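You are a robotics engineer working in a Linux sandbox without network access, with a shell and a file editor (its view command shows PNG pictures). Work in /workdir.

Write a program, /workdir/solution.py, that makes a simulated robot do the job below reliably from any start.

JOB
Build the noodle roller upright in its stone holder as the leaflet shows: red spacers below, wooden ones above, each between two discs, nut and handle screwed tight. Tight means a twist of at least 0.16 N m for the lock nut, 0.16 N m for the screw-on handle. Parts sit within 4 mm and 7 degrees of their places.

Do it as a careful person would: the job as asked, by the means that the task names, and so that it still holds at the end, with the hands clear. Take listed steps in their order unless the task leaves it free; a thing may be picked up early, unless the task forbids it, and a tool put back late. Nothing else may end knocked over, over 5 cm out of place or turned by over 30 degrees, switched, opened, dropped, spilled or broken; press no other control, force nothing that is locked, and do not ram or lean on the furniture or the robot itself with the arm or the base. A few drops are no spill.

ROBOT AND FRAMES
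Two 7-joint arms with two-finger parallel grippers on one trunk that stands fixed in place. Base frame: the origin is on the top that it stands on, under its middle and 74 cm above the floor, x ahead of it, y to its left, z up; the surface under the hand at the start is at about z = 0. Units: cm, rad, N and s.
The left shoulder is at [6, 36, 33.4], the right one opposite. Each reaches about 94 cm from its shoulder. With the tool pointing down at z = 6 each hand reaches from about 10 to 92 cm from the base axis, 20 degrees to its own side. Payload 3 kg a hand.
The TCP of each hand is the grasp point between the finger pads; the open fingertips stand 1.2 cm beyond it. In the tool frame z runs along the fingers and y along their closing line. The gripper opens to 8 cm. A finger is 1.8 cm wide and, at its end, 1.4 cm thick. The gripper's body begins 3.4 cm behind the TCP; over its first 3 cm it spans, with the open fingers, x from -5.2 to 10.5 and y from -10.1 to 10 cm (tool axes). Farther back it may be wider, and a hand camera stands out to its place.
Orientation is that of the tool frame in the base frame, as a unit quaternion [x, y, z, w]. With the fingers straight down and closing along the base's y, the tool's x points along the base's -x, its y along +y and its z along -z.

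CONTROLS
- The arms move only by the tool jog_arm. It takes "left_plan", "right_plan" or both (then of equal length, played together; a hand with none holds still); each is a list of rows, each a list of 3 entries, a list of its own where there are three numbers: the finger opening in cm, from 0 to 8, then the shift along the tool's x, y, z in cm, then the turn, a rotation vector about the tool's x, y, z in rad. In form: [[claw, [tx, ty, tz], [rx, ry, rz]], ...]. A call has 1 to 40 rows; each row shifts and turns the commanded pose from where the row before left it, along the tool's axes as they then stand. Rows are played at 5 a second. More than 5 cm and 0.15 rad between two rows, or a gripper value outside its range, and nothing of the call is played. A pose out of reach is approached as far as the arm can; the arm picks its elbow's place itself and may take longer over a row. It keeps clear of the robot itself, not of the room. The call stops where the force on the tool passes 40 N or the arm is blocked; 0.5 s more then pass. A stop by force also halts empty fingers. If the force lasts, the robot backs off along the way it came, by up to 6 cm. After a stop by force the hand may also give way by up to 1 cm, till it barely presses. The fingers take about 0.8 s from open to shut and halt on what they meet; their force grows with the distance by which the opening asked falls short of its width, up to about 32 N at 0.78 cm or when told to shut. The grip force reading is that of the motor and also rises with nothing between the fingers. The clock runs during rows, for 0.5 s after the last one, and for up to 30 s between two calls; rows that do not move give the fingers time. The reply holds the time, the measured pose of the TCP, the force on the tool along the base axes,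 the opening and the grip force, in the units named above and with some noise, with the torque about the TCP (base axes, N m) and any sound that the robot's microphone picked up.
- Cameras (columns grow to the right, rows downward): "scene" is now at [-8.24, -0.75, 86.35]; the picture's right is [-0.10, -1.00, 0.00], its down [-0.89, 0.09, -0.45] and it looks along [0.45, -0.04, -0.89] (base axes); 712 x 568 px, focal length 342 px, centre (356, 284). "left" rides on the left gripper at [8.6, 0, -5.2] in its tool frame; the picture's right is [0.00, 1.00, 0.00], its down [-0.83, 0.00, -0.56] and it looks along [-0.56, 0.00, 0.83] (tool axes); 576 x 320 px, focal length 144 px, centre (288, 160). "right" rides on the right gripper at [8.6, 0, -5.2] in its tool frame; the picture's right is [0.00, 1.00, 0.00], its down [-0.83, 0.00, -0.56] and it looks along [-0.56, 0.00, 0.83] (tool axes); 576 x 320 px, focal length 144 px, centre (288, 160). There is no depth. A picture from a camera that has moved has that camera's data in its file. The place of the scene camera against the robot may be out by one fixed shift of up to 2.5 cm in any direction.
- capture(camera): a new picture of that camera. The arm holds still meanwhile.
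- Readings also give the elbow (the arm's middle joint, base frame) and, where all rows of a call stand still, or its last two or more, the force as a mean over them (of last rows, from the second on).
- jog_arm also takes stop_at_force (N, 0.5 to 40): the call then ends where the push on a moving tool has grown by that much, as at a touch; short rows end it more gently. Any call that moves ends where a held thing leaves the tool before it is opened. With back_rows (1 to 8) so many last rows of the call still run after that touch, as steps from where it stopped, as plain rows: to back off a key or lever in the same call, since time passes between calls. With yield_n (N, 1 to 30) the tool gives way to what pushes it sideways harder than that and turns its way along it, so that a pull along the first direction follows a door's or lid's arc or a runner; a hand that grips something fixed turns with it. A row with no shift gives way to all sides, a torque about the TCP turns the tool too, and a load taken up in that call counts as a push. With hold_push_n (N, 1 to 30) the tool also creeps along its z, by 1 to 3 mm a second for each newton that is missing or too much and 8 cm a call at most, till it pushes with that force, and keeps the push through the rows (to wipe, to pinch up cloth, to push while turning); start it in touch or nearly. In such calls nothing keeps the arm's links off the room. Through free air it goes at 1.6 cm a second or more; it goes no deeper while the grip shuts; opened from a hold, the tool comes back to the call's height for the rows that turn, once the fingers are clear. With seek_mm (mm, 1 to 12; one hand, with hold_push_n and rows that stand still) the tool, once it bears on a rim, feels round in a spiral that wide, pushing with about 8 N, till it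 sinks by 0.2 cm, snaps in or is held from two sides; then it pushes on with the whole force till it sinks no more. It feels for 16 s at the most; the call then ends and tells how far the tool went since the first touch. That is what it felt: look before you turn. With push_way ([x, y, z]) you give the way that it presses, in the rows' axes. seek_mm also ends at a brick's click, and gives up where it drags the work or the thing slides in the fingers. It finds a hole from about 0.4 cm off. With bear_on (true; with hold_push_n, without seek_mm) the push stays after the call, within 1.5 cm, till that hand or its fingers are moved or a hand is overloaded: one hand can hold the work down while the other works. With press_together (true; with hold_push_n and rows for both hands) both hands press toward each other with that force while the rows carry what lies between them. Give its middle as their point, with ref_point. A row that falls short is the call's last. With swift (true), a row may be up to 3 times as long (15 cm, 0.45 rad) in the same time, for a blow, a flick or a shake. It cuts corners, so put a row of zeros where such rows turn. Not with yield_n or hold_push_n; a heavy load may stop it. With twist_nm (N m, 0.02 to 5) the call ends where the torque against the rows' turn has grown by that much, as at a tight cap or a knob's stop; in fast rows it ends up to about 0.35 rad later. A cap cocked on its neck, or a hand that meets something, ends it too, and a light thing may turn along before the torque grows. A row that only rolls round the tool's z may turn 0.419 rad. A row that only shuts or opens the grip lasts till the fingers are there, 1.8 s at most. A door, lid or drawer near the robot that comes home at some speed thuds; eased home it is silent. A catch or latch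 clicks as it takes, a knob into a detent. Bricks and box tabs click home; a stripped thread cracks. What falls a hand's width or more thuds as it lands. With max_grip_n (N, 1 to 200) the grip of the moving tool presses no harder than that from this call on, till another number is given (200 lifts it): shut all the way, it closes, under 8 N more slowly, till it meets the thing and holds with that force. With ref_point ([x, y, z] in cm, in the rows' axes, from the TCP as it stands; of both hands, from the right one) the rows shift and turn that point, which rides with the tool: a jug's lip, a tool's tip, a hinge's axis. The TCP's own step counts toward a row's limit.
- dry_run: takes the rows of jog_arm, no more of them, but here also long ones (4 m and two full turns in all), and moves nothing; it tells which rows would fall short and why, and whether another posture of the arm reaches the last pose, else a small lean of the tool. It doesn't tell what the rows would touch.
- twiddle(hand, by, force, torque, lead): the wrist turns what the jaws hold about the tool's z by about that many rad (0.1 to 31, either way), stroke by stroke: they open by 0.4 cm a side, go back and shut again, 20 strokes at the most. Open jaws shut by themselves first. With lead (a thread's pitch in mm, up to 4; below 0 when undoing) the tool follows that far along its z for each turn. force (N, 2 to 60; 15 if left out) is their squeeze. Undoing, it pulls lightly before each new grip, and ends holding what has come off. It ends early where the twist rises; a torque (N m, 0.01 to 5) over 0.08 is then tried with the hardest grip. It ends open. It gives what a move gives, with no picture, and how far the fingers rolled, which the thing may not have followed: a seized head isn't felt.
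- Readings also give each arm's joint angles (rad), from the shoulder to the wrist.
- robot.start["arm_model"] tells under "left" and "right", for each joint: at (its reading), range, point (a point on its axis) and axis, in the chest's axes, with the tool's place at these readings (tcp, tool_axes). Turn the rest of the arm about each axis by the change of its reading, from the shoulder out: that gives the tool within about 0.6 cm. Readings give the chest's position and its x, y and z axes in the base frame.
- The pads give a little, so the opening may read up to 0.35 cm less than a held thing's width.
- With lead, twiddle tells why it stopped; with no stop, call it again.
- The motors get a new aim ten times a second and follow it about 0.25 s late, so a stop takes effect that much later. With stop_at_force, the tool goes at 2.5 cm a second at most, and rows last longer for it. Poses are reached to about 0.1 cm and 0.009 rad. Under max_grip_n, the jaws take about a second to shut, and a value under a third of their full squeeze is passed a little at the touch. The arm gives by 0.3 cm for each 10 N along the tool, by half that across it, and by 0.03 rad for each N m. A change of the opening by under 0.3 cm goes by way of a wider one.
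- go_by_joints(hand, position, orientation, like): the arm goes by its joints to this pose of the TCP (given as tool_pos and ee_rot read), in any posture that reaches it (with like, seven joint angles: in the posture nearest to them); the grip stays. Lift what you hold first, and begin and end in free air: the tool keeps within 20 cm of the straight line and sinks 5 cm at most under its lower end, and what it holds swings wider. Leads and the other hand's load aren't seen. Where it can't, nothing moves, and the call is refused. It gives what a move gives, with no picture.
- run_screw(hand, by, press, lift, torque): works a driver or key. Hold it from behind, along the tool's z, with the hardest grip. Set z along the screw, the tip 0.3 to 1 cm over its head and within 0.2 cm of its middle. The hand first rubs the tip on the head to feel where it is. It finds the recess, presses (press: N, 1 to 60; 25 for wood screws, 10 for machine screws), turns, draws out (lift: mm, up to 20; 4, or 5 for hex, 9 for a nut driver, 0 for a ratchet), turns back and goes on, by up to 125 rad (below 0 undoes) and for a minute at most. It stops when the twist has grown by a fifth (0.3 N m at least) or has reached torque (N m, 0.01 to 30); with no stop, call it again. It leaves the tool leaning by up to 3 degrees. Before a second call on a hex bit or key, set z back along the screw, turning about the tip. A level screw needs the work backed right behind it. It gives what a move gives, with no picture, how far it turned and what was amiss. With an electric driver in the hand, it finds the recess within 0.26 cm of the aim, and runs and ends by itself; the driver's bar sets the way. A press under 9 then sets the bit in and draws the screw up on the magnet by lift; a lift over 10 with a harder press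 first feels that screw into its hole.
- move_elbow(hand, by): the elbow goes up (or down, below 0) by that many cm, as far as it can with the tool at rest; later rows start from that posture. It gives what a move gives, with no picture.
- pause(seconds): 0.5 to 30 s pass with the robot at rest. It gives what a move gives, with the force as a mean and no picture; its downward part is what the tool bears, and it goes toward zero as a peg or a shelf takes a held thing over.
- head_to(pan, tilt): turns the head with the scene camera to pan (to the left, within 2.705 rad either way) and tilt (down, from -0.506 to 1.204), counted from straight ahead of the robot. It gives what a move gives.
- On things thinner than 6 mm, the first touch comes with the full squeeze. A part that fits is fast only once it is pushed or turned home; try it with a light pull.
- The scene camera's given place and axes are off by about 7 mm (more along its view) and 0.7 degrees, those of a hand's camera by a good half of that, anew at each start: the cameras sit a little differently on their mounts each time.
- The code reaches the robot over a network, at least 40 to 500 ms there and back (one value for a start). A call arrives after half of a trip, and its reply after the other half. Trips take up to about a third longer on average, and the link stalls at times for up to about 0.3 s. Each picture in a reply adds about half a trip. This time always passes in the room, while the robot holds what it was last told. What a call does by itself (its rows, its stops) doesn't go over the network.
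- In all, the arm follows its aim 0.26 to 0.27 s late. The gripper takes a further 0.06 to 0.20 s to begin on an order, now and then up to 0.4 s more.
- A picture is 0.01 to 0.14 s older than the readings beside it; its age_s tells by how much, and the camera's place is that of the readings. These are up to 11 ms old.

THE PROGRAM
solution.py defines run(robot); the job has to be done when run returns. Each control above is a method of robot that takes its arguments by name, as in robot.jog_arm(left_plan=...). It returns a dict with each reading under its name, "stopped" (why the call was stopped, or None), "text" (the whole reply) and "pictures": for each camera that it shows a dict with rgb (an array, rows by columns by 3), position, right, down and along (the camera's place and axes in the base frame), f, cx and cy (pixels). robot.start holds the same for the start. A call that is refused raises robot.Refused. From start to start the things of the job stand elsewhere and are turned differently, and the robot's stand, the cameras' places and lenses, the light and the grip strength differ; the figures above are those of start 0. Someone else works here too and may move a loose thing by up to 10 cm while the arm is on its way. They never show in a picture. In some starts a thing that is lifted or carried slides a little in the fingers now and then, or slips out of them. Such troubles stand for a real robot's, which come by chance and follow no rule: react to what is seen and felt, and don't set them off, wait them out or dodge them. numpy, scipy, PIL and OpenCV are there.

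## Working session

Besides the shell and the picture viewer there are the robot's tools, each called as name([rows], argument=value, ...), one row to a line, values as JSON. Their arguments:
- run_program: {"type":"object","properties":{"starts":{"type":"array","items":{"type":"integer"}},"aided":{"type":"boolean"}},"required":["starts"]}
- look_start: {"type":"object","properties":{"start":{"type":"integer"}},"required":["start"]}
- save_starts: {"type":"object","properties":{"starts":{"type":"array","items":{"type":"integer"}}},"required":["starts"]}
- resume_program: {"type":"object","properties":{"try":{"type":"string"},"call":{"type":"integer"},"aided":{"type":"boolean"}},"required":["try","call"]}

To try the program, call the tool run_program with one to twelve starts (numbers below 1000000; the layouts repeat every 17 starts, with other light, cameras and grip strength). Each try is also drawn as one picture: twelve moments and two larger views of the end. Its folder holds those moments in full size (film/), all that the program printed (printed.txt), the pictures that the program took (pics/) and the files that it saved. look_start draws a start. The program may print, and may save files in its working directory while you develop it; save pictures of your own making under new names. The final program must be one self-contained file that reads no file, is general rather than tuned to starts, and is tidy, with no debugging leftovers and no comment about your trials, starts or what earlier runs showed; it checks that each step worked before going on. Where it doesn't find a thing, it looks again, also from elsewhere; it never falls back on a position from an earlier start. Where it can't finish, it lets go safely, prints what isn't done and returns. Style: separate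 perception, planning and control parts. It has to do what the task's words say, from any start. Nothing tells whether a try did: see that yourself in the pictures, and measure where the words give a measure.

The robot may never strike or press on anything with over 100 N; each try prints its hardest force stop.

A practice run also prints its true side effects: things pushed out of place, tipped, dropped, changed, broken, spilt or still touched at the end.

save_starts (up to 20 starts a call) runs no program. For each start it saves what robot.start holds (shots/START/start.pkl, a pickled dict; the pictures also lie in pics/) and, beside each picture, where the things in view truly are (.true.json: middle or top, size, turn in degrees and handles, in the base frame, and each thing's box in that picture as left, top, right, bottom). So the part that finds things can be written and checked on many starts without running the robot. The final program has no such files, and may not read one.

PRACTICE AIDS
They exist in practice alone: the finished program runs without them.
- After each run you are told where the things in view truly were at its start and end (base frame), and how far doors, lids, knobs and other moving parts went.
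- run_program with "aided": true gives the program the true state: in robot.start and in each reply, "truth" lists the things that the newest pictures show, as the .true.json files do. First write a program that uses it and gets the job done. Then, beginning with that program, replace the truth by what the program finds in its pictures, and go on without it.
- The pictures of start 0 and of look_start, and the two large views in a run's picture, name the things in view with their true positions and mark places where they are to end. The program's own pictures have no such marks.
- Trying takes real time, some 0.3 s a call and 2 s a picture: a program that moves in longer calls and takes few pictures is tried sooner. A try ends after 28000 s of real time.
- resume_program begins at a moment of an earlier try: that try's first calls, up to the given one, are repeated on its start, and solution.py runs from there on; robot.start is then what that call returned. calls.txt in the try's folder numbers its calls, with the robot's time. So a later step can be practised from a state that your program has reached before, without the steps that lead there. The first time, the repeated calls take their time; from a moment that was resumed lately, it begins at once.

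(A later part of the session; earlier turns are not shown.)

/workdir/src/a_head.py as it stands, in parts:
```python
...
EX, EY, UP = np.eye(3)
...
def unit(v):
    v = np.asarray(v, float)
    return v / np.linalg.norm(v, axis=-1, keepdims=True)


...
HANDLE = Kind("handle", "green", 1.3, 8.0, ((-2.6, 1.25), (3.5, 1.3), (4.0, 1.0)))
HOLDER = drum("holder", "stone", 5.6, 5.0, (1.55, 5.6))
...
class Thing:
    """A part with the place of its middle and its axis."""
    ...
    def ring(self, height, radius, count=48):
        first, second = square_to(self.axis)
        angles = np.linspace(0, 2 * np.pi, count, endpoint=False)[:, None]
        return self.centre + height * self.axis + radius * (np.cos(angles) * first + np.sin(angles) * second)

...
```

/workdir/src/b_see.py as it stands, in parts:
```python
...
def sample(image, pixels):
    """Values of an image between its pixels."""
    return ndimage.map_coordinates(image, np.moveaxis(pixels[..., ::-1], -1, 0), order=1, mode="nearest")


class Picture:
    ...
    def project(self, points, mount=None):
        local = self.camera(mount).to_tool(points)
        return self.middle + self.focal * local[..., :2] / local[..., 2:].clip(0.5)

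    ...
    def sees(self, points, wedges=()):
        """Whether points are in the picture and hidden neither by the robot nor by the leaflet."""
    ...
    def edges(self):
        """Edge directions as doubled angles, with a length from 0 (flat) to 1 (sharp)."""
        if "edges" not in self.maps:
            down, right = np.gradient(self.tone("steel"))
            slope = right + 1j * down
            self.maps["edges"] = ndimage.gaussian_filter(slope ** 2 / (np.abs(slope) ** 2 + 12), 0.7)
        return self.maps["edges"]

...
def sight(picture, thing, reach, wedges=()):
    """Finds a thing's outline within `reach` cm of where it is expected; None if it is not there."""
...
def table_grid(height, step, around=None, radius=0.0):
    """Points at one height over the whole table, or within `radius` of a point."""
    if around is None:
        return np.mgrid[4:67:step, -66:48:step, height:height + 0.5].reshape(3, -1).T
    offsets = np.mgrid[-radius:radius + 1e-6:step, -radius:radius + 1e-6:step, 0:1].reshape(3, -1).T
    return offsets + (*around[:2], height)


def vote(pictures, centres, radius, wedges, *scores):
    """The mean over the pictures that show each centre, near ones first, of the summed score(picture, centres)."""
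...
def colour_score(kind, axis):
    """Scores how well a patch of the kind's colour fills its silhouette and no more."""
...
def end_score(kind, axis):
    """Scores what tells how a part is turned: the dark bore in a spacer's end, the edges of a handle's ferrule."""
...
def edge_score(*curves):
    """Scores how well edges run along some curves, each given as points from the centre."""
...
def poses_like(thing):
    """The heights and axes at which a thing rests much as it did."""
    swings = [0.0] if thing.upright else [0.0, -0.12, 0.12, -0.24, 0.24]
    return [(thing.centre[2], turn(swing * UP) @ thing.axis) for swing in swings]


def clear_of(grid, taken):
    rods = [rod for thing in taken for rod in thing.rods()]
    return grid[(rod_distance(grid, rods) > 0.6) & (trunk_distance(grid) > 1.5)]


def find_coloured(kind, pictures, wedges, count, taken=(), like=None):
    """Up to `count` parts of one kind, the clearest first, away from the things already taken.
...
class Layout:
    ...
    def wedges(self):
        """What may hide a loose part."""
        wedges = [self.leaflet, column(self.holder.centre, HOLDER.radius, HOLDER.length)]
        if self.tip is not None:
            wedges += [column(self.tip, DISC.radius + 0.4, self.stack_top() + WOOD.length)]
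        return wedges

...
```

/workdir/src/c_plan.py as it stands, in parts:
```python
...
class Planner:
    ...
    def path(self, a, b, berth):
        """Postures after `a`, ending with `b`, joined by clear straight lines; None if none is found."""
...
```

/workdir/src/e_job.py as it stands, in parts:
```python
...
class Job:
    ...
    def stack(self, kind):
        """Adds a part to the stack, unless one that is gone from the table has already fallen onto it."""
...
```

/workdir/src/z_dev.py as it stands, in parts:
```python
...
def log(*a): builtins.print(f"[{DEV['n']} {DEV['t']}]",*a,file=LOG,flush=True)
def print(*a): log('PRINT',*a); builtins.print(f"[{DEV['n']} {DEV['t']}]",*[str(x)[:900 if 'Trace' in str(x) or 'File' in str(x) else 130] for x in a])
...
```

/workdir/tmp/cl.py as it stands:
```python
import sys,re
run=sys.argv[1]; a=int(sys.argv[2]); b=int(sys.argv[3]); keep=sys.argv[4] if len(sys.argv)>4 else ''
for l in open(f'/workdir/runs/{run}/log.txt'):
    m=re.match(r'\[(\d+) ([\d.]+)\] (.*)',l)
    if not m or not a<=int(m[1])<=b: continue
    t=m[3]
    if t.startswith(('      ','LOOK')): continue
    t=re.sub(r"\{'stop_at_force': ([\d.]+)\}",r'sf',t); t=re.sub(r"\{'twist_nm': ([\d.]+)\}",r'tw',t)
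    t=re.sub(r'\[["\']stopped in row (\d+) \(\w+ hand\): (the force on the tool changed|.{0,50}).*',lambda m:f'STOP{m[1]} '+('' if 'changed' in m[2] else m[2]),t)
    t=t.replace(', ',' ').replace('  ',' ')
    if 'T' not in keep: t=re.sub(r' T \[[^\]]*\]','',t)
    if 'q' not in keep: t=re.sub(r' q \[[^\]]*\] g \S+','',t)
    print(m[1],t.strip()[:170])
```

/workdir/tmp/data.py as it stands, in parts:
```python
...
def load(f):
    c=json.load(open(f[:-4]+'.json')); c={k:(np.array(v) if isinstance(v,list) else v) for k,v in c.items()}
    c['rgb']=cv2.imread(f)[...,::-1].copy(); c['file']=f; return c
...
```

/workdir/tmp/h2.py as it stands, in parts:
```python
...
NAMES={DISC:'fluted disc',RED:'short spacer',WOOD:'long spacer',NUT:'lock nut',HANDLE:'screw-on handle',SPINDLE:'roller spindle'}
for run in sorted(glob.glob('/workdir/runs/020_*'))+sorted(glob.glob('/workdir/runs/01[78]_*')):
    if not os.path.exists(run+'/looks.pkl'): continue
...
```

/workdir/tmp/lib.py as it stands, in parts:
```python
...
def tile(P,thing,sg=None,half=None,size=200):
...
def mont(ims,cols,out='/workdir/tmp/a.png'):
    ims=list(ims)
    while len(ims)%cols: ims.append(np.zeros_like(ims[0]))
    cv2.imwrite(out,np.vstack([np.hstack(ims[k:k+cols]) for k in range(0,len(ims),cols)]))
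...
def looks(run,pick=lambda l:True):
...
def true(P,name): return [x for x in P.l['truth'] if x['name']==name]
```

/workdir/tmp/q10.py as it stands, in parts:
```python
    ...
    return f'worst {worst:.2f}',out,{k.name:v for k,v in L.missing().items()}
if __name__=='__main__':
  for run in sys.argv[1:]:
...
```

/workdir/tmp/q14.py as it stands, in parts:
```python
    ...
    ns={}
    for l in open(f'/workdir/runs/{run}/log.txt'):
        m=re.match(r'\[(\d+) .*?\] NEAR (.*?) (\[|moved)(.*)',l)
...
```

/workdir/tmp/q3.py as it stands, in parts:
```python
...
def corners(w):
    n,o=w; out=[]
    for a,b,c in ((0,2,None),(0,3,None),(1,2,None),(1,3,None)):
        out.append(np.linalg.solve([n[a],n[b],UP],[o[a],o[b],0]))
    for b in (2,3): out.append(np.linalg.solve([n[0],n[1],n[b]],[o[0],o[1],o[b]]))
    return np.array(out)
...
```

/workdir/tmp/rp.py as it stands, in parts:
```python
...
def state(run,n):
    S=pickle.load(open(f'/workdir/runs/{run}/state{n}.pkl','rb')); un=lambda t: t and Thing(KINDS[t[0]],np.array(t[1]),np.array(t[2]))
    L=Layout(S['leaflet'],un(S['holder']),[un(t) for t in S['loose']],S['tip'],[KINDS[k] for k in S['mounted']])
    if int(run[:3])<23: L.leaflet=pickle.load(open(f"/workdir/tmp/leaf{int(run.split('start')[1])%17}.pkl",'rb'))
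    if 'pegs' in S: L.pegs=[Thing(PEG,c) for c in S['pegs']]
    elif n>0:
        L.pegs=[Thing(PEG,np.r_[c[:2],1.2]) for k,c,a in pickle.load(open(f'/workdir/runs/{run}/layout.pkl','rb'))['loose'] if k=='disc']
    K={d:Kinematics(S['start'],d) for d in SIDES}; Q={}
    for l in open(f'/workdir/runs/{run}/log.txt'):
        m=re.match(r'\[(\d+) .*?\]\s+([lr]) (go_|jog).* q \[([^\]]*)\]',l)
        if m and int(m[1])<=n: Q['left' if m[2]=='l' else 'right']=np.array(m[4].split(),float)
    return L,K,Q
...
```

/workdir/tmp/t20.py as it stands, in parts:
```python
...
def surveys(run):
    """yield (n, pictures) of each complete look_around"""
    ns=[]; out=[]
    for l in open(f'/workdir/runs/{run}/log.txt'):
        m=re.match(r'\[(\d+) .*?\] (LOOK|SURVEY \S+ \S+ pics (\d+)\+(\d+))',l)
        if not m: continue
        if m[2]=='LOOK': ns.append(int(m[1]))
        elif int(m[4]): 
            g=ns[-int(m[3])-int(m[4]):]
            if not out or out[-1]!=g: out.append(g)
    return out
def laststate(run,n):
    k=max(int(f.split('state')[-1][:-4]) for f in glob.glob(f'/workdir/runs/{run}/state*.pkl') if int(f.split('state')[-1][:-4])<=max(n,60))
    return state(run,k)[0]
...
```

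View /workdir/tmp/a.png

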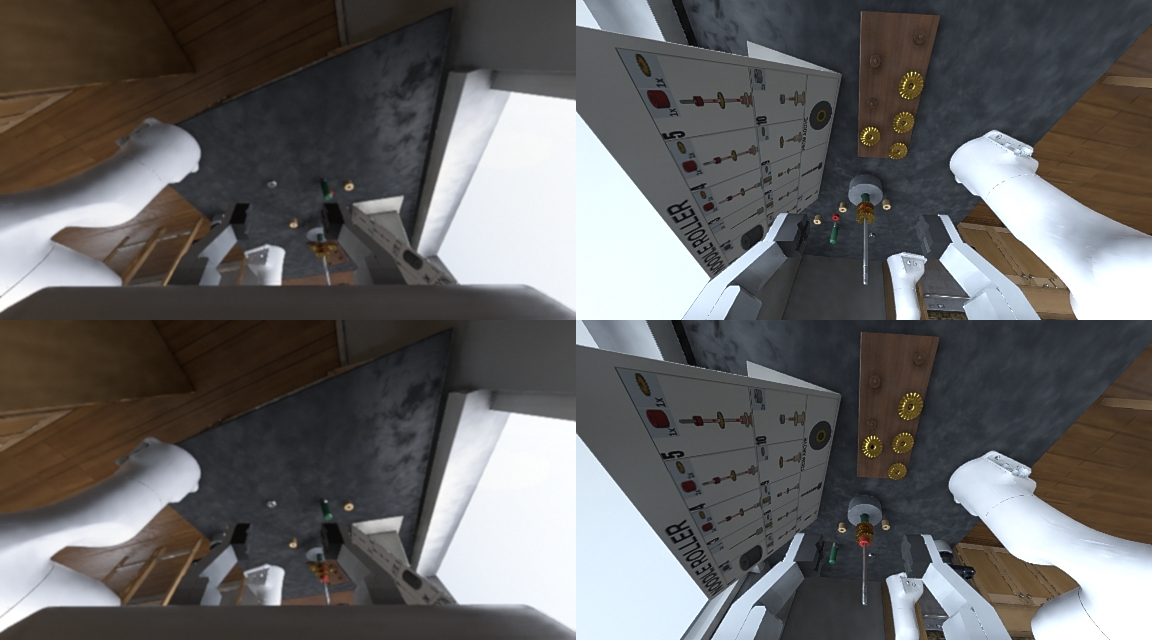

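```bash
cd /workdir/tmp; cat > r2.py <<'E'
from q10 import *
def restpairs(run):
    ns=[]; out=[]
    for l in open(f'/workdir/runs/{run}/log.txt'):
        m=re.match(r'\[(\d+) .*?\] (LOOK|SURVEY \S+ \S+ pics (\d+)\+(\d+))',l)
        if not m: continue
        if m[2]=='LOOK': ns.append(int(m[1]))
        elif not int(m[4]): out.append(ns[-2:])
    return out
def side_score(picture,centres):
    # silhouette: the near half of the foot ring and two uprights
    way=unit((picture.stated.p-centres)*(1,1,0)); a0=np.arctan2(way[:,1],way[:,0])[:,None]
    a=a0+np.linspace(-1.35,1.35,13); pts=centres[:,None]+5.6*np.stack([np.cos(a),np.sin(a),0*a],-1)-2.5*UP
    px=picture.project(pts); st=np.diff(px,axis=1)@(1,1j); e=sample(picture.edges(),(px[:,1:]+px[:,:-1])/2)
    return -(e*np.exp(-2j*np.angle(st))).real.mean(1)
if __name__=='__main__':
  import pickle
  D=[]
  for run in [os.path.basename(r) for r in sorted(glob.glob('/workdir/runs/023_*')+glob.glob('/workdir/runs/020_*'))]:
    H=pickle.load(open(f'/workdir/runs/{run}/layout.pkl','rb'))['holder']; L=laststate(run,60)
    for n,g in enumerate(restpairs(run)[:3]):
        Ps=looks(run,lambda l:l['n'] in g)
        if n==0:
            for P in Ps: P.mount=np.zeros(6)
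        grid=clear_of(table_grid(2.5,.5),[]); near=np.linalg.norm(grid-H,axis=1); out=[]
        rings=[Thing(HOLDER,np.zeros(3)).ring(2.5,r,c) for r,c in zip(HOLDER.face,(12,24))]
        S=[vote(Ps,grid,5.6,[L.leaflet],s) for s in (*[edge_score(np.vstack([r,r[:1]])) for r in rings],side_score)]
        for v in ((S[0]+S[1])/2,S[1],(S[1]+S[2])/2,(S[0]+2*S[1]+S[2])/4):
            out.append(f'{v[near<1.5].max():.2f}/{v[near>3].max():.2f}')
        print(run,n,*out,flush=True)
E
python3 r2.py
```

```text
020_start1 0 0.67/0.21 0.75/0.27 0.54/0.22 0.60/0.16
020_start10 0 0.67/0.23 0.76/0.32 0.54/0.29 0.60/0.22
020_start10 1 0.44/0.20 0.52/0.25 0.41/0.15 0.41/0.15
020_start10 2 0.41/0.21 0.50/0.24 0.40/0.16 0.41/0.17
020_start11 0 0.49/0.21 0.65/0.25 0.53/0.21 0.51/0.16
020_start11 1 0.40/0.34 0.54/0.24 0.47/0.18 0.44/0.18
020_start11 2 0.43/0.32 0.53/0.29 0.49/0.19 0.46/0.18
020_start13 0 0.66/0.35 0.79/0.44 0.57/0.24 0.61/0.28
020_start13 1 0.36/0.32 0.48/0.33 0.38/0.24 0.37/0.22
020_start13 2 0.34/0.34 0.45/0.32 0.37/0.24 0.35/0.22
020_start14 0 0.54/0.22 0.69/0.23 0.51/0.23 0.53/0.16
020_start2 0 0.71/0.26 0.76/0.27 0.55/0.20 0.63/0.18
020_start2 1 0.44/0.25 0.48/0.28 0.40/0.17 0.42/0.18
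020_start3 0 0.50/0.24 0.69/0.25 0.57/0.22 0.53/0.18
020_start4 0 0.60/0.24 0.74/0.38 0.53/0.27 0.57/0.21
020_start4 1 0.65/0.24 0.70/0.26 0.46/0.20 0.55/0.16
020_start4 2 0.42/0.20 0.55/0.25 0.39/0.15 0.39/0.15
020_start5 0 0.53/0.25 0.71/0.31 0.61/0.33 0.56/0.25
020_start5 1 0.62/0.25 0.67/0.29 0.54/0.28 0.58/0.22
020_start5 2 0.42/0.23 0.53/0.26 0.46/0.19 0.44/0.18
020_start6 0 0.72/0.23 0.79/0.28 0.60/0.19 0.65/0.17
020_start6 1 0.37/0.25 0.49/0.27 0.41/0.16 0.39/0.18
020_start6 2 0.36/0.25 0.49/0.28 0.40/0.15 0.38/0.17
020_start8 0 0.66/0.26 0.73/0.23 0.54/0.20 0.59/0.16
020_start8 1 0.42/0.25 0.55/0.26 0.52/0.18 0.47/0.14
020_start8 2 0.41/0.26 0.50/0.25 0.45/0.18 0.43/0.15
020_start9 0 0.67/0.22 0.75/0.25 0.57/0.22 0.61/0.16
020_start9 1 0.49/0.22 0.64/0.23 0.56/0.18 0.52/0.15
020_start9 2 0.45/0.21 0.62/0.22 0.54/0.17 0.49/0.15
023_start0 0 0.66/0.20 0.72/0.19 0.55/0.17 0.59/0.15
023_start0 1 0.40/0.23 0.54/0.23 0.46/0.17 0.43/0.15
023_start0 2 0.44/0.21 0.53/0.23 0.46/0.15 0.45/0.16
023_start11 0 0.54/0.22 0.65/0.25 0.53/0.21 0.53/0.18
023_start12 0 0.45/0.23 0.59/0.39 0.46/0.27 0.43/0.21
023_start12 1 0.73/0.21 0.83/0.24 0.52/0.27 0.62/0.18
023_start12 2 0.52/0.21 0.68/0.27 0.47/0.25 0.50/0.15
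023_start13 0 0.65/0.32 0.78/0.39 0.55/0.20 0.60/0.26
023_start13 1 0.34/0.30 0.46/0.35 0.39/0.25 0.36/0.22
023_start13 2 0.34/0.40 0.44/0.34 0.35/0.23 0.34/0.22
023_start15 0 0.54/0.24 0.66/0.26 0.57/0.18 0.55/0.17
023_start15 1 0.38/0.21 0.47/0.28 0.47/0.19 0.42/0.17
023_start15 2 0.37/0.19 0.47/0.26 0.46/0.19 0.41/0.16
023_start16 0 0.67/0.25 0.81/0.26 0.54/0.20 0.61/0.15
023_start16 1 0.53/0.24 0.67/0.31 0.52/0.18 0.52/0.16
023_start16 2 0.53/0.24 0.67/0.29 0.52/0.20 0.51/0.16
023_start2 0 0.71/0.24 0.79/0.31 0.57/0.20 0.64/0.18
023_start2 1 0.64/0.26 0.65/0.27 0.52/0.24 0.58/0.18
023_start2 2 0.64/0.27 0.65/0.25 0.53/0.24 0.58/0.18
023_start3 0 0.49/0.23 0.67/0.26 0.57/0.24 0.52/0.17
023_start3 1 0.41/0.27 0.50/0.26 0.43/0.18 0.42/0.18
023_start3 2 0.39/0.28 0.48/0.25 0.39/0.18 0.38/0.19
023_start4 0 0.58/0.23 0.74/0.37 0.53/0.23 0.56/0.22
023_start5 0 0.51/0.23 0.69/0.32 0.58/0.34 0.53/0.25
023_start5 1 0.41/0.24 0.53/0.27 0.46/0.19 0.44/0.18
023_start7 0 0.71/0.20 0.79/0.24 0.59/0.25 0.63/0.19
023_start7 1 0.41/0.35 0.45/0.23 0.42/0.21 0.41/0.17
023_start7 2 0.38/0.33 0.45/0.22 0.40/0.20 0.39/0.17
023_start9 0 0.66/0.21 0.75/0.23 0.59/0.21 0.61/0.15
023_start9 1 0.47/0.23 0.61/0.24 0.54/0.19 0.50/0.17
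023_start9 2 0.48/0.22 0.65/0.23 0.56/0.19 0.52/0.16
```

```bash
cd /workdir; python3 tmp/cl.py 023_start7 770 830 | grep -v "TRAVEL\| go_" | cut -c1-200; grep -n "handle" runs/023_start7/log.txt | cut -c1-220 | tail -22; grep -n "handle" runs/023_start3/log.txt | cut -c1-220 | tail -22
```

```text
772 DRY every row is in reach
773 l jog 9 [45.02 20.96 9.55] F [-0.3 -0.4 -1.2] w 2.54
773 FAULT drop [45.02 20.96 9.55]
774 l jog 3 [45.01 20.97 9.54] F [0.3 -0.6 -0.7] w 3.71
775 l jog 2 [44.98 20.96 11.61] F [-0.7 -0.1 0.0] w 3.71
776 l jog 2 [44.98 20.96 11.6] F [-0.4 0.4 0.2] w 0.0
776 PRINT Setback in screwing the handle tight: the handle is not in the fingers
777 l jog 3 [44.98 20.96 11.59] F [-0.1 0.9 1.1] w 4.82
778 r jog 3 [36.7 -19.47 7.21] F [0.0 1.0 0.0] w 4.77
779 r jog 14 sf [37.68 -24.87 7.23] F [-0.2 0.4 0.5] w 4.77
784 SURVEY True 1.6s pics 2+0 missing {} holder [ 36.55 -18.55  2.5 ] [-40.29 63.81 -1.51 43.51 26.5 ]
808 SURVEY True 5.2s pics 2+8 missing {} holder [ 36.54 -18.59  2.5 ] [-40.4  63.93 -3.91 45.91 26.5 ]
810 l jog 1 [42.0 36.03 33.02] F [0.3 0.0 0.1] w 4.82
814 DRY every row is in reach
815 NEAR None moved None true[47.6 21.1 1.3] tilt 90 err[ 0.07 -0.27 0. ]
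815 PRINT Setback in screwing the handle tight: the handle or a part beside it is no longer where it was
816 l jog 3 [46.23 19.45 8.56] F [0.4 -0.9 -0.7] w 4.82
817 r jog 3 [42.04 -45.99 33.0] F [0.6 -0.2 1.5] w 4.77
822 SURVEY True 1.5s pics 2+0 missing {} holder [ 36.53 -18.53  2.5 ] [-40.16 63.67 -1.45 43.45 26.5 ]
62:[32 58.4]        handle [42.86 16.08  4.  ]  true[42.7, 16.0, 4.0] tilt 0 err[0.16 0.08 0.  ]
80:[32 58.4]        handle [42.82 16.01  4.  ]  true[42.7, 16.0, 4.0] tilt 0 err[0.12 0.01 0.  ]
384:[261 507.8]        handle [42.84 15.97  4.  ]  true[42.7, 16.0, 4.0] tilt 0 err[ 0.14 -0.03  0.  ]
484:[326 631.8]        handle [42.86 16.    4.  ]  true[42.7, 16.0, 4.0] tilt 0 err[ 0.16 -0.    0.  ]
632:[433 843.7]        handle [42.79 15.93  4.  ]  true[42.7, 16.0, 4.0] tilt 0 err[ 0.09 -0.07  0.  ]
912:[650 1230.8]        handle [42.81 15.95  4.  ]  true[42.7, 16.0, 4.0] tilt 0 err[ 0.11 -0.05  0.  ]
1030:[758 1435.0] STEP screwing the handle tight
1039:[765 1443.1] NEAR handle [42.67 15.93  4.  ]  moved [-0.13 -0.02  0.  ] true[42.7, 16.0, 4.0] tilt 0 err[-0.03 -0.07  0.  ]
1053:[776 1463.2] PRINT Setback in screwing the handle tight: the handle is not in the fingers
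1099:[808 1521.0]        handle [47.67 20.83  1.3 ] [-0.71 -0.71  0.  ] true[47.6, 21.1, 1.3] tilt 90 err[ 0.07 -0.27  0.  ]
1109:[815 1536.9] PRINT Setback in screwing the handle tight: the handle or a part beside it is no longer where it was
1158:[850 1598.5]        handle [47.68 20.84  1.3 ] [-0.71 -0.71  0.  ] true[47.6, 21.1, 1.3] tilt 90 err[ 0.08 -0.26  0.  ]
1168:[857 1613.7] PRINT Setback in screwing the handle tight: the handle or a part beside it is no longer where it was
1215:[890 1671.6]        handle [47.64 20.84  1.3 ] [-0.71 -0.71  0.  ] true[47.6, 21.1, 1.3] tilt 90 err[ 0.04 -0.26  0.  ]
1225:[897 1685.8] PRINT Setback in screwing the handle tight: the handle or a part beside it is no longer where it was
1271:[929 1743.5]        handle [47.63 20.81  1.3 ] [-0.71 -0.71  0.  ] true[47.6, 21.1, 1.3] tilt 90 err[ 0.03 -0.29  0.  ]
1281:[936 1758.2] PRINT Setback in screwing the handle tight: the handle or a part beside it is no longer where it was
1330:[971 1818.4]        handle [47.61 20.84  1.3 ] [-0.5  -0.87  0.  ] true[47.6, 21.1, 1.3] tilt 90 err[ 0.01 -0.26  0.  ]
1338:[977 1832.2] NEAR handle [47.64 20.91  1.3 ] [-0.6 -0.8  0. ] moved [0.02 0.06 0.  ] true[47.6, 21.1, 1.3] tilt 90 err[ 0.04 -0.19  0.  ]
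1341:[979 1838.0] PRINT Setback in screwing the handle tight: the fingers did not get round the handle
1346:[982 1844.0] PRINT Not done: screwing the handle tight; the last check
66:[36 70.9]        handle [44.59 20.48  4.  ]  true[45.0, 20.7, 4.0] tilt 0 err[-0.41 -0.22  0.  ]
84:[36 70.9]        handle [44.97 20.72  4.  ]  true[45.0, 20.7, 4.0] tilt 0 err[-0.03  0.02  0.  ]
386:[260 527.2]        handle [45.   20.69  4.  ]  true[45.0, 20.7, 4.0] tilt 0 err[ 0.   -0.01  0.  ]
466:[311 633.0]        handle [45.04 20.74  4.  ]  true[45.0, 20.7, 4.0] tilt 0 err[0.04 0.04 0.  ]
637:[436 887.6]        handle [44.98 20.68  4.  ]  true[45.0, 20.7, 4.0] tilt 0 err[-0.02 -0.02  0.  ]
958:[705 1374.9] STEP screwing the handle tight
966:[711 1381.3] NEAR handle [44.82 20.6   4.  ]  moved [-0.15 -0.08  0.  ] true[45.0, 20.7, 4.0] tilt 0 err[-0.18 -0.1   0.  ]
981:[723 1403.0] PRINT Setback in screwing the handle tight: the handle is not in the fingers
1031:[759 1471.4]        handle [48.44 31.38  1.3 ] [-0.71 -0.71  0.  ] true[48.4, 31.4, 1.3] tilt 90 err[ 0.04 -0.02  0.  ]
1040:[765 1485.0] PRINT Setback in screwing the handle tight: the handle or a part beside it is no longer where it was
1086:[797 1546.5]        handle [48.03 31.01  1.3 ] [-0.71 -0.71  0.  ] true[48.4, 31.4, 1.3] tilt 90 err[-0.37 -0.39  0.  ]
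1096:[804 1563.0] PRINT Setback in screwing the handle tight: the handle or a part beside it is no longer where it was
1144:[838 1627.2]        handle [48.19 31.1   1.3 ] [-0.5  -0.87  0.  ] true[48.4, 31.4, 1.3] tilt 90 err[-0.21 -0.3   0.  ]
1154:[845 1642.0] PRINT Setback in screwing the handle tight: the handle or a part beside it is no longer where it was
1202:[879 1703.7]        handle [47.98 30.77  1.3 ] [-0.71 -0.71  0.  ] true[48.4, 31.4, 1.3] tilt 90 err[-0.42 -0.63  0.  ]
1211:[885 1717.6] PRINT Setback in screwing the handle tight: the handle or a part beside it is no longer where it was
1256:[916 1778.9]        handle [48.16 31.23  1.3 ] [-0.5  -0.87  0.  ] true[48.4, 31.4, 1.3] tilt 90 err[-0.24 -0.17  0.  ]
1266:[923 1794.5] PRINT Setback in screwing the handle tight: the handle or a part beside it is no longer where it was
1270:[925 1797.8] PRINT Not done: screwing the handle tight; the last check
```

```bash
cd /workdir/tmp; python3 cl.py 023_start7 975 982 | cut -c1-200; cat > r3.py <<'E'
from q10 import *
ims=[]
for run,ns in (('023_start7',(815,857,977)),('023_start3',(765,804,845))):
    Ps=looks(run,lambda l:l['n'] in ns)
    for P in Ps:
        x=true(P,'screw-on handle')[0]; print(x)
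        ims.append(P.raw[...,::-1])
mont(ims,2)
E
python3 r3.py
```

```text
975 l go_  [46.65 19.12 8.51] F [-0.3 0.1 0.0] w 4.82
976 DRY every row is in reach
976 TRAVEL left 0.6s of 9 cost 0.24 q [ 1.48 0.38 -0.94 2.6 -0.02 0.33 1.64]
977 NEAR handle [47.64 20.91 1.3 ] [-0.6 -0.8 0. ] moved [0.02 0.06 0. ] true[47.6 21.1 1.3] tilt 90 err[ 0.04 -0.19 0. ]
978 l jog 2 [46.42 19.3 8.61] F [0.7 0.1 -1.2] w 4.82
979 l jog 17 sf [46.48 19.28 1.45] F [-0.4 0.8 0.1] w 4.8 STOP17
979 PRINT Setback in screwing the handle tight: the fingers did not get round the handle
979 STEP letting go
980 l jog 3 [46.49 19.27 1.45] F [0.7 -0.1 0.5] w 4.83
981 l jog 14 sf [46.46 19.25 6.94] F [0.4 -0.7 -1.5] w 4.83
982 r jog 3 [42.02 -46.0 32.99] F [-0.2 -0.6 -0.1] w 4.77
982 PRINT Not done: screwing the handle tight; the last check
982 REAL 3673 cpu 195 {'jog_arm': array([ 363.  1948.57]) 'go_by_joints': array([ 344.  1078.69]) 'capture': array([213.  334.72]) 'dry_run': array([46.  21.12]) 'refused': a
{'name': 'screw-on handle', 'centre': [47.6, 21.1, 1.3], 'size': [2.6, 2.6, 8.0], 'yaw': -38.0, 'tilt': 90, 'foot_top_z': [-0.4, 3.1]}
{'name': 'screw-on handle', 'centre': [47.6, 21.1, 1.3], 'size': [2.6, 2.6, 8.0], 'yaw': -38.0, 'tilt': 90, 'foot_top_z': [-0.4, 3.1]}
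{'name': 'screw-on handle', 'centre': [47.6, 21.1, 1.3], 'size': [2.6, 2.6, 8.0], 'yaw': -38.0, 'tilt': 90, 'foot_top_z': [-0.4, 3.1]}
{'name': 'screw-on handle', 'centre': [48.4, 31.4, 1.3], 'size': [2.6, 2.6, 8.0], 'yaw': -37.0, 'tilt': 90, 'foot_top_z': [-0.5, 3.1]}
{'name': 'screw-on handle', 'centre': [48.4, 31.4, 1.3], 'size': [2.6, 2.6, 8.0], 'yaw': -37.0, 'tilt': 90, 'foot_top_z': [-0.5, 3.1]}
{'name': 'screw-on handle', 'centre': [48.4, 31.4, 1.3], 'size': [2.6, 2.6, 8.0], 'yaw': -37.0, 'tilt': 90, 'foot_top_z': [-0.5, 3.1]}
```

View /workdir/tmp/a.png

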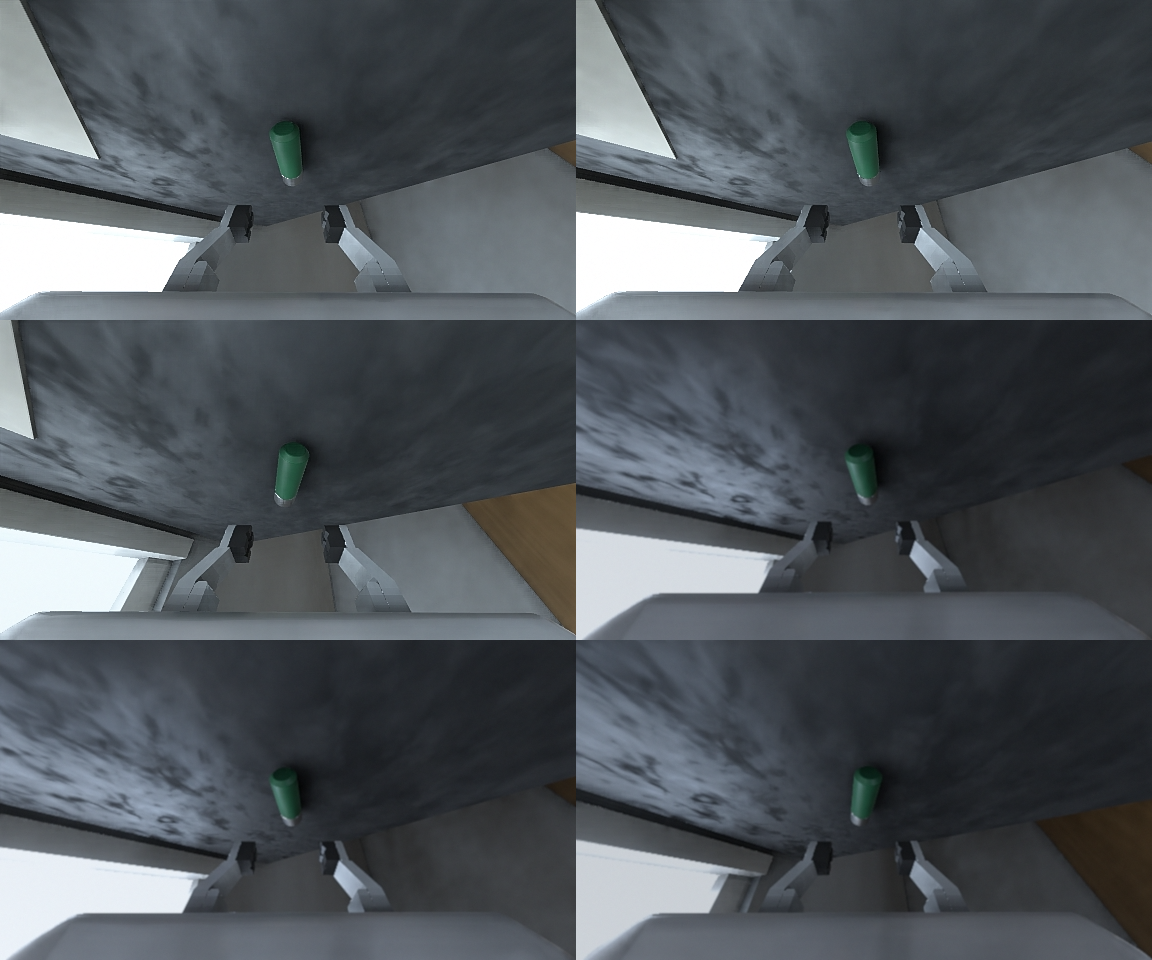

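```bash
cd /workdir/tmp; sed -n 278,290p ../src/b_see.py; cat > r4.py <<'E'
from q10 import *
ims=[]
for run,n,c,a in (('023_start7',815,[47.67,20.83,1.3],[-.707,-.707,0]),('023_start3',765,[48.44,31.38,1.3],[-.707,-.707,0])):
    P=looks(run,lambda l:l['n']==n)[0]; L=laststate(run,n); W=L.wedges(); t=Thing(HANDLE,np.array(c),unit(a))
    print(P.sees(t.centre,W),P.sees(t.centre))
    for h,ax in poses_like(t):
        grid=table_grid(h,.35,t.centre,3.); v=vote([P],grid,1.3,W,colour_score(HANDLE,ax)); e=vote([P],grid,1.3,W,end_score(HANDLE,ax)); k=np.argmax(v+e); print(ax,grid[k],v[k],e[k])
    r=find_coloured(HANDLE,[P],W,1,[],t); print([(x.centre,x.axis) for x in r])
    if r:
        s=sight(P,r[0],.6,W); print(s and s.support); ims.append(tile(P,r[0],s,size=400))
mont(ims,2)
E
python3 r4.py
```

```text
        margin = 0.35 + 1.5 * np.linalg.norm(rays, axis=1, keepdims=True) / picture.focal
        mask = picture.mask(kind.colour)
        inner = sample(mask, picture.project(middle + np.array([0.8, 0.55])[:, None, None, None] * rim))
        return inner.mean((0, 1)) - 0.8 * sample(mask, picture.project(middle + rim + margin * ways)).mean(0)

    return score


def end_score(kind, axis):
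    """Scores what tells how a part is turned: the dark bore in a spacer's end, the edges of a handle's ferrule."""
    def ferrule(picture, centres):
        points = np.vstack([Thing(kind, np.zeros(3), axis).ring(FERRULE_AT + along, 0.8, 6) for along in (-0.5, 0)])
        return 0.3 * sample(np.abs(picture.edges()), picture.project(centres[:, None] + points)).mean(1)
True True
[-0.71 -0.71  0.  ] [47.82 20.98  1.3 ] 0.9673381893380174 0.14524565449038754
[-0.79 -0.62  0.  ] [47.47 20.98  1.3 ] 0.7847896478708508 0.15154978603992647
[-0.62 -0.79  0.  ] [47.82 20.98  1.3 ] 0.970873786407767 0.14305438810181847
[-0.85 -0.52  0.  ] [47.47 21.33  1.3 ] 0.6447141610302971 0.153527242466084
[-0.52 -0.85  0.  ] [47.82 20.98  1.3 ] 0.9237467663959392 0.14435858691780312
[(array([47.82, 20.98,  1.3 ]), array([-0.71, -0.71,  0.  ]))]
0.30160886626398115
True True
[-0.71 -0.71  0.  ] [48.24 31.18  1.3 ] 0.970873786407767 0.19931088662841945
[-0.79 -0.62  0.  ] [48.24 31.53  1.3 ] 0.8211295581558375 0.21441071068198936
[-0.62 -0.79  0.  ] [48.24 31.53  1.3 ] 0.970873786407767 0.17222919799749134
[-0.85 -0.52  0.  ] [47.89 31.88  1.3 ] 0.6140745959235626 0.21227126561322257
[-0.52 -0.85  0.  ] [48.24 31.18  1.3 ] 0.970873786407767 0.16496861443936245
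[(array([48.24, 31.18,  1.3 ]), array([-0.71, -0.71,  0.  ]))]
0.2119190959845257
```

```bash
cd /workdir; for x in "13 232" "15 257" "3 228" "2 39" "2 76" "2 115" "9 399" "9 443" "9 362"; do set -- $x; echo "== $1 $2"; python3 tmp/cl.py 023_start$1 $(($2-3)) $2 | grep -v "DRY\|TRAVEL" | cut -c1-170; done
```

```text
== 13 232
229 l jog 17 sf [45.32 1.06 8.36] F [0.0 0.5 -0.7] w 4.82
230 NEAR red spacer [45.31 1.09 0.62] moved [-0.08 -0.01 0. ] true[45.4 1.1 0.6] tilt 0 err[-0.09 -0.01 0.03]
231 l jog 2 [45.33 1.06 8.37] F [-0.3 -0.2 0.0] w 4.82
232 l jog 17 sf [45.35 1.02 1.25] F [-0.1 0.6 0.7] w 4.82 STOP17
232 PRINT Setback in part 6 of the stack (red spacer): the fingers did not get round the red spacer
== 15 257
255 NEAR red spacer [20.08 -7.15 0.62] moved [ 0.01 -0.01 0. ] true[20.1 -7.2 0.6] tilt 0 err[-0.02 0.05 0.03]
256 l jog 2 [20.03 -7.2 8.37] F [0.4 -0.2 0.0] w 4.77
257 l jog 17 sf [19.99 -7.17 1.25] F [0.0 0.4 0.3] w 4.77 STOP17
257 PRINT Setback in part 4 of the stack (red spacer): the fingers did not get round the red spacer
== 3 228
225 l jog 17 sf [36.65 0.41 8.54] F [0.4 1.2 0.8] w 4.79
226 NEAR red spacer [36.65 0.34 0.62] moved [ 0.02 -0.03 0. ] true[36.7 0.4 0.6] tilt 0 err[-0.05 -0.06 0.03]
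227 l jog 2 [36.66 0.42 8.54] F [-0.4 0.2 -0.1] w 4.79
228 l jog 17 sf [36.63 0.34 1.45] F [-0.1 -0.1 0.0] w 4.79 STOP17
228 PRINT Setback in part 6 of the stack (red spacer): the fingers did not get round the red spacer
== 2 39
36 l jog 17 sf [15.44 3.95 8.51] F [0.6 -0.1 -0.1] w 3.56
37 NEAR spindle [14.65 0.39 0.85] [-0.24 -0.97 -0.04] moved [ 0.07 -0.02 -0.01] true[14.7 0.4 1.0] tilt 93 err[-0.05 -0.01 -0.15]
38 l jog 2 [15.52 3.9 8.4] F [-0.3 -0.7 -1.1] w 3.56
39 l jog 17 sf [15.47 3.97 1.46] F [0.3 0.8 -0.7] w 3.56 STOP17
39 PRINT Setback in standing the spindle in the holder: the fingers did not get round the spindle
== 2 76
74 NEAR spindle [14.71 0.38 0.85] [-0.23 -0.97 -0.04] moved [ 0.17 -0.04 -0.01] true[14.7 0.4 1.0] tilt 93 err[ 0.01 -0.02 -0.15]
75 l jog 2 [15.48 3.89 8.56] F [0.4 0.1 -0.2] w 3.53
76 l jog 17 sf [15.53 3.95 1.45] F [0.7 -0.2 0.3] w 3.53 STOP17
76 PRINT Setback in standing the spindle in the holder: the fingers did not get round the spindle
== 2 115
112 l jog 17 sf [15.45 3.93 8.35] F [-0.4 0.4 0.6] w 3.53
113 NEAR spindle [14.77 0.41 0.85] [-0.23 -0.97 -0.04] moved [ 0.22 -0.05 -0.01] true[14.7 0.4 1.0] tilt 93 err[ 0.07 0.01 -0.15]
114 l jog 2 [15.63 3.9 8.43] F [0.2 -0.3 0.0] w 3.53
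115 l jog 17 sf [15.56 3.89 1.45] F [-1.2 0.1 -0.3] w 3.53 STOP17
115 PRINT Setback in standing the spindle in the holder: the fingers did not get round the spindle
== 9 399
397 NEAR red spacer [45.33 4.29 1.4 ] [-0.97 0.26 0. ] moved [ 0.05 -0.02 0. ] true[45.4 4.4 1.4] tilt 90 err[-0.07 -0.11 0. ]
398 l jog 2 [45.29 4.31 8.6] F [-0.7 -0.6 -0.4] w 4.81
399 l jog 17 sf [45.36 4.26 2.47] F [0.8 -0.3 0.4] w 4.81 STOP16
399 PRINT Setback in part 6 of the stack (red spacer): the fingers did not get round the red spacer
== 9 443
441 NEAR red spacer [45.33 4.31 1.4 ] [-0.97 0.26 0. ] moved [0.02 0.01 0. ] true[45.4 4.4 1.4] tilt 90 err[-0.07 -0.09 0. ]
442 l jog 2 [45.3 4.31 8.58] F [-0.1 -0.2 -0.5] w 4.81
443 l jog 17 sf [45.31 4.24 2.43] F [0.1 -0.4 0.0] w 4.81 STOP16
443 PRINT Setback in part 6 of the stack (red spacer): the fingers did not get round the red spacer
443 STEP letting go
== 9 362
359 l go_  [38.57 15.85 13.11] F [0.3 0.1 0.0] w 4.81
360 l go_  [45.34 4.25 8.56] F [-0.2 0.4 -0.2] w 4.81
362 NEAR None moved None true[45.4 4.4 1.4] tilt 90 err[-0.11 -0.13 0. ]
362 PRINT Setback in part 6 of the stack (red spacer): the red spacer or a part beside it is no longer where it was
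```

```bash
cd /workdir/tmp; python3 cl.py 023_start9 100 113 | cut -c1-170; grep -n "red spacer" ../runs/023_start9/log.txt | cut -c1-170 | tail -22;  cat > r5.py <<'E'
from q10 import *
Ps=looks('023_start9',lambda l:l['n'] in (268,362,397,441))
for P in Ps: print(P.l['n'],P.l['pose'].p,P.l['pose'].R[:,2],P.l['pose'].R[:,0],[ (x['name'],x['centre']) for x in P.l['truth'] if np.linalg.norm(np.array(x['centre'])-[45,4,1])<14])
mont([P.raw[...,::-1] for P in Ps],2)
L=laststate('023_start9',397); print(corners(L.leaflet))
E
python3 r5.py
```

```text
100 r go_  [48.59 5.08 32.01] F [-0.5 0.2 0.1] w 6.82
101 r go_  [41.95 -46.0 32.99] F [0.2 0.4 0.0] w 6.82
101 TRAVEL right 0.4s of 9 cost 0.0 q [ 0.36 -0.65 -0.58 2.6 -0.37 1.13 -1.71]
101 STEP part 2 of the stack (red spacer)
103 l jog 1 [42.03 36.0 33.0] F [0.5 0.0 0.7] w 4.82
104 l go_  [39.43 6.74 22.85] F [0.1 0.5 -0.7] w 4.82
105 l go_  [41.33 5.99 8.39] F [0.0 -0.3 -0.4] w 4.82
106 DRY every row is in reach
106 TRAVEL left 0.9s of 680 cost 0.0 q [-0.02 0.34 0.65 2.49 -0.5  0.43 0.54]
107 NEAR red spacer [41.3  6.  0.62] moved [0.01 0.06 0. ] true[41.3 6.1 0.6] tilt 0 err[ 0.  -0.1  0.03]
108 l jog 2 [41.29 5.98 8.27] F [0.4 -0.2 -0.1] w 4.82
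109 l jog 17 sf [41.36 5.93 1.34] F [-0.1 -0.2 -1.7] w 4.82
110 l jog 2 [41.36 5.93 1.35] F [0.1 -0.1 0.2] w 2.63
111 l jog 5 [41.31 5.97 8.16] F [-0.2 -0.2 0.5] w 2.63
112 l go_  [46.21 0.88 28.21] F [0.2 -0.6 0.3] w 0.02 ['heard: thud']
112 PRINT Setback in part 2 of the stack (red spacer): the red spacer is not in the fingers
113 l jog 3 [46.23 0.87 28.19] F [-1.0 0.0 0.0] w 4.79
238:[143 277.6]        red spacer [32.19 10.68  0.62]  true[32.2, 10.8, 0.6] tilt 0 err[-0.01 -0.12  0.03]
239:[143 277.6]        red spacer [45.29  4.29  1.4 ] [1. 0. 0.] true[45.4, 4.4, 1.4] tilt 90 err[-0.11 -0.11  0.  ]
253:[150 296.2] NEAR red spacer [32.2  10.72  0.62]  moved [0.01 0.03 0.  ] true[32.2, 10.8, 0.6] tilt 0 err[ 0.   -0.08  0.03]
278:[172 340.7] ONTOP red spacer True
323:[207 410.4] STEP part 4 of the stack (red spacer)
332:[214 419.3] NEAR red spacer [27.3   0.29  0.62]  moved [0.01 0.03 0.  ] true[27.3, 0.4, 0.6] tilt 0 err[-0.   -0.11  0.03]
355:[234 461.1] ONTOP red spacer True
393:[262 516.2] STEP part 6 of the stack (red spacer)
402:[268 522.6] PRINT Setback in part 6 of the stack (red spacer): the red spacer or a part beside it is no longer where it was
448:[296 571.6]        red spacer [45.27  4.31  1.4 ] [-0.97  0.26  0.  ] true[45.4, 4.4, 1.4] tilt 90 err[-0.13 -0.09  0.  ]
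454:[296 571.6] PRINT Setback in part 6 of the stack (red spacer): no red spacer is within reach
501:[325 633.6]        red spacer [45.3   4.27  1.4 ] [-0.87  0.5   0.  ] true[45.4, 4.4, 1.4] tilt 90 err[-0.1  -0.13  0.  ]
507:[325 633.6] PRINT Setback in part 6 of the stack (red spacer): no red spacer is within reach
555:[355 698.0]        red spacer [45.29  4.27  1.4 ] [-0.97  0.26  0.  ] true[45.4, 4.4, 1.4] tilt 90 err[-0.11 -0.13  0.  ]
570:[362 715.6] PRINT Setback in part 6 of the stack (red spacer): the red spacer or a part beside it is no longer where it was
616:[390 763.8]        red spacer [45.28  4.31  1.4 ] [-0.97  0.26  0.  ] true[45.4, 4.4, 1.4] tilt 90 err[-0.12 -0.09  0.  ]
630:[397 781.0] NEAR red spacer [45.33  4.29  1.4 ] [-0.97  0.26  0.  ] moved [ 0.05 -0.02  0.  ] true[45.4, 4.4, 1.4] tilt 90 err[-0.07 -0.11  0.  ]
633:[399 786.2] PRINT Setback in part 6 of the stack (red spacer): the fingers did not get round the red spacer
686:[434 847.4]        red spacer [45.3  4.3  1.4] [-0.97  0.26  0.  ] true[45.4, 4.4, 1.4] tilt 90 err[-0.1 -0.1  0. ]
700:[441 865.1] NEAR red spacer [45.33  4.31  1.4 ] [-0.97  0.26  0.  ] moved [0.02 0.01 0.  ] true[45.4, 4.4, 1.4] tilt 90 err[-0.07 -0.09  0.  ]
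703:[443 870.3] PRINT Setback in part 6 of the stack (red spacer): the fingers did not get round the red spacer
708:[446 876.2] PRINT Not done: part 6 of the stack (red spacer); part 7 of the stack (disc); part 8 of the stack (wooden spacer); part 9 of the stack (disc); part 10 of 
268 [45.25  4.3   8.62] [ 0.16  0.   -0.99] [-0.99  0.   -0.16] [('short spacer', [45.4, 4.4, 1.4]), ('long spacer', [32.9, 5.1, 1.3]), ('long spacer', [40.6, 12.7, 1.3])]
362 [45.34  4.25  8.56] [ 0.15 -0.04 -0.99] [-0.95  0.26 -0.16] [('short spacer', [45.4, 4.4, 1.4]), ('long spacer', [32.9, 5.1, 1.3]), ('long spacer', [40.6, 12.7, 1.3])]
397 [45.28  4.28  8.59] [ 0.31 -0.08 -0.95] [-0.92  0.25 -0.32] [('short spacer', [45.4, 4.4, 1.4]), ('long spacer', [32.9, 5.1, 1.3]), ('long spacer', [40.6, 12.7, 1.3])]
441 [45.32  4.3   8.58] [ 0.31 -0.08 -0.95] [-0.92  0.24 -0.32] [('short spacer', [45.4, 4.4, 1.4]), ('long spacer', [32.9, 5.1, 1.3]), ('long spacer', [40.6, 12.7, 1.3])]
[[ 46.78  15.68   0.  ]
 [ 46.36 -26.31   0.  ]
 [ 66.08  15.49   0.  ]
 [ 65.66 -26.51   0.  ]
 [ 61.33  15.54  27.95]
 [ 60.91 -26.46  27.95]]
```

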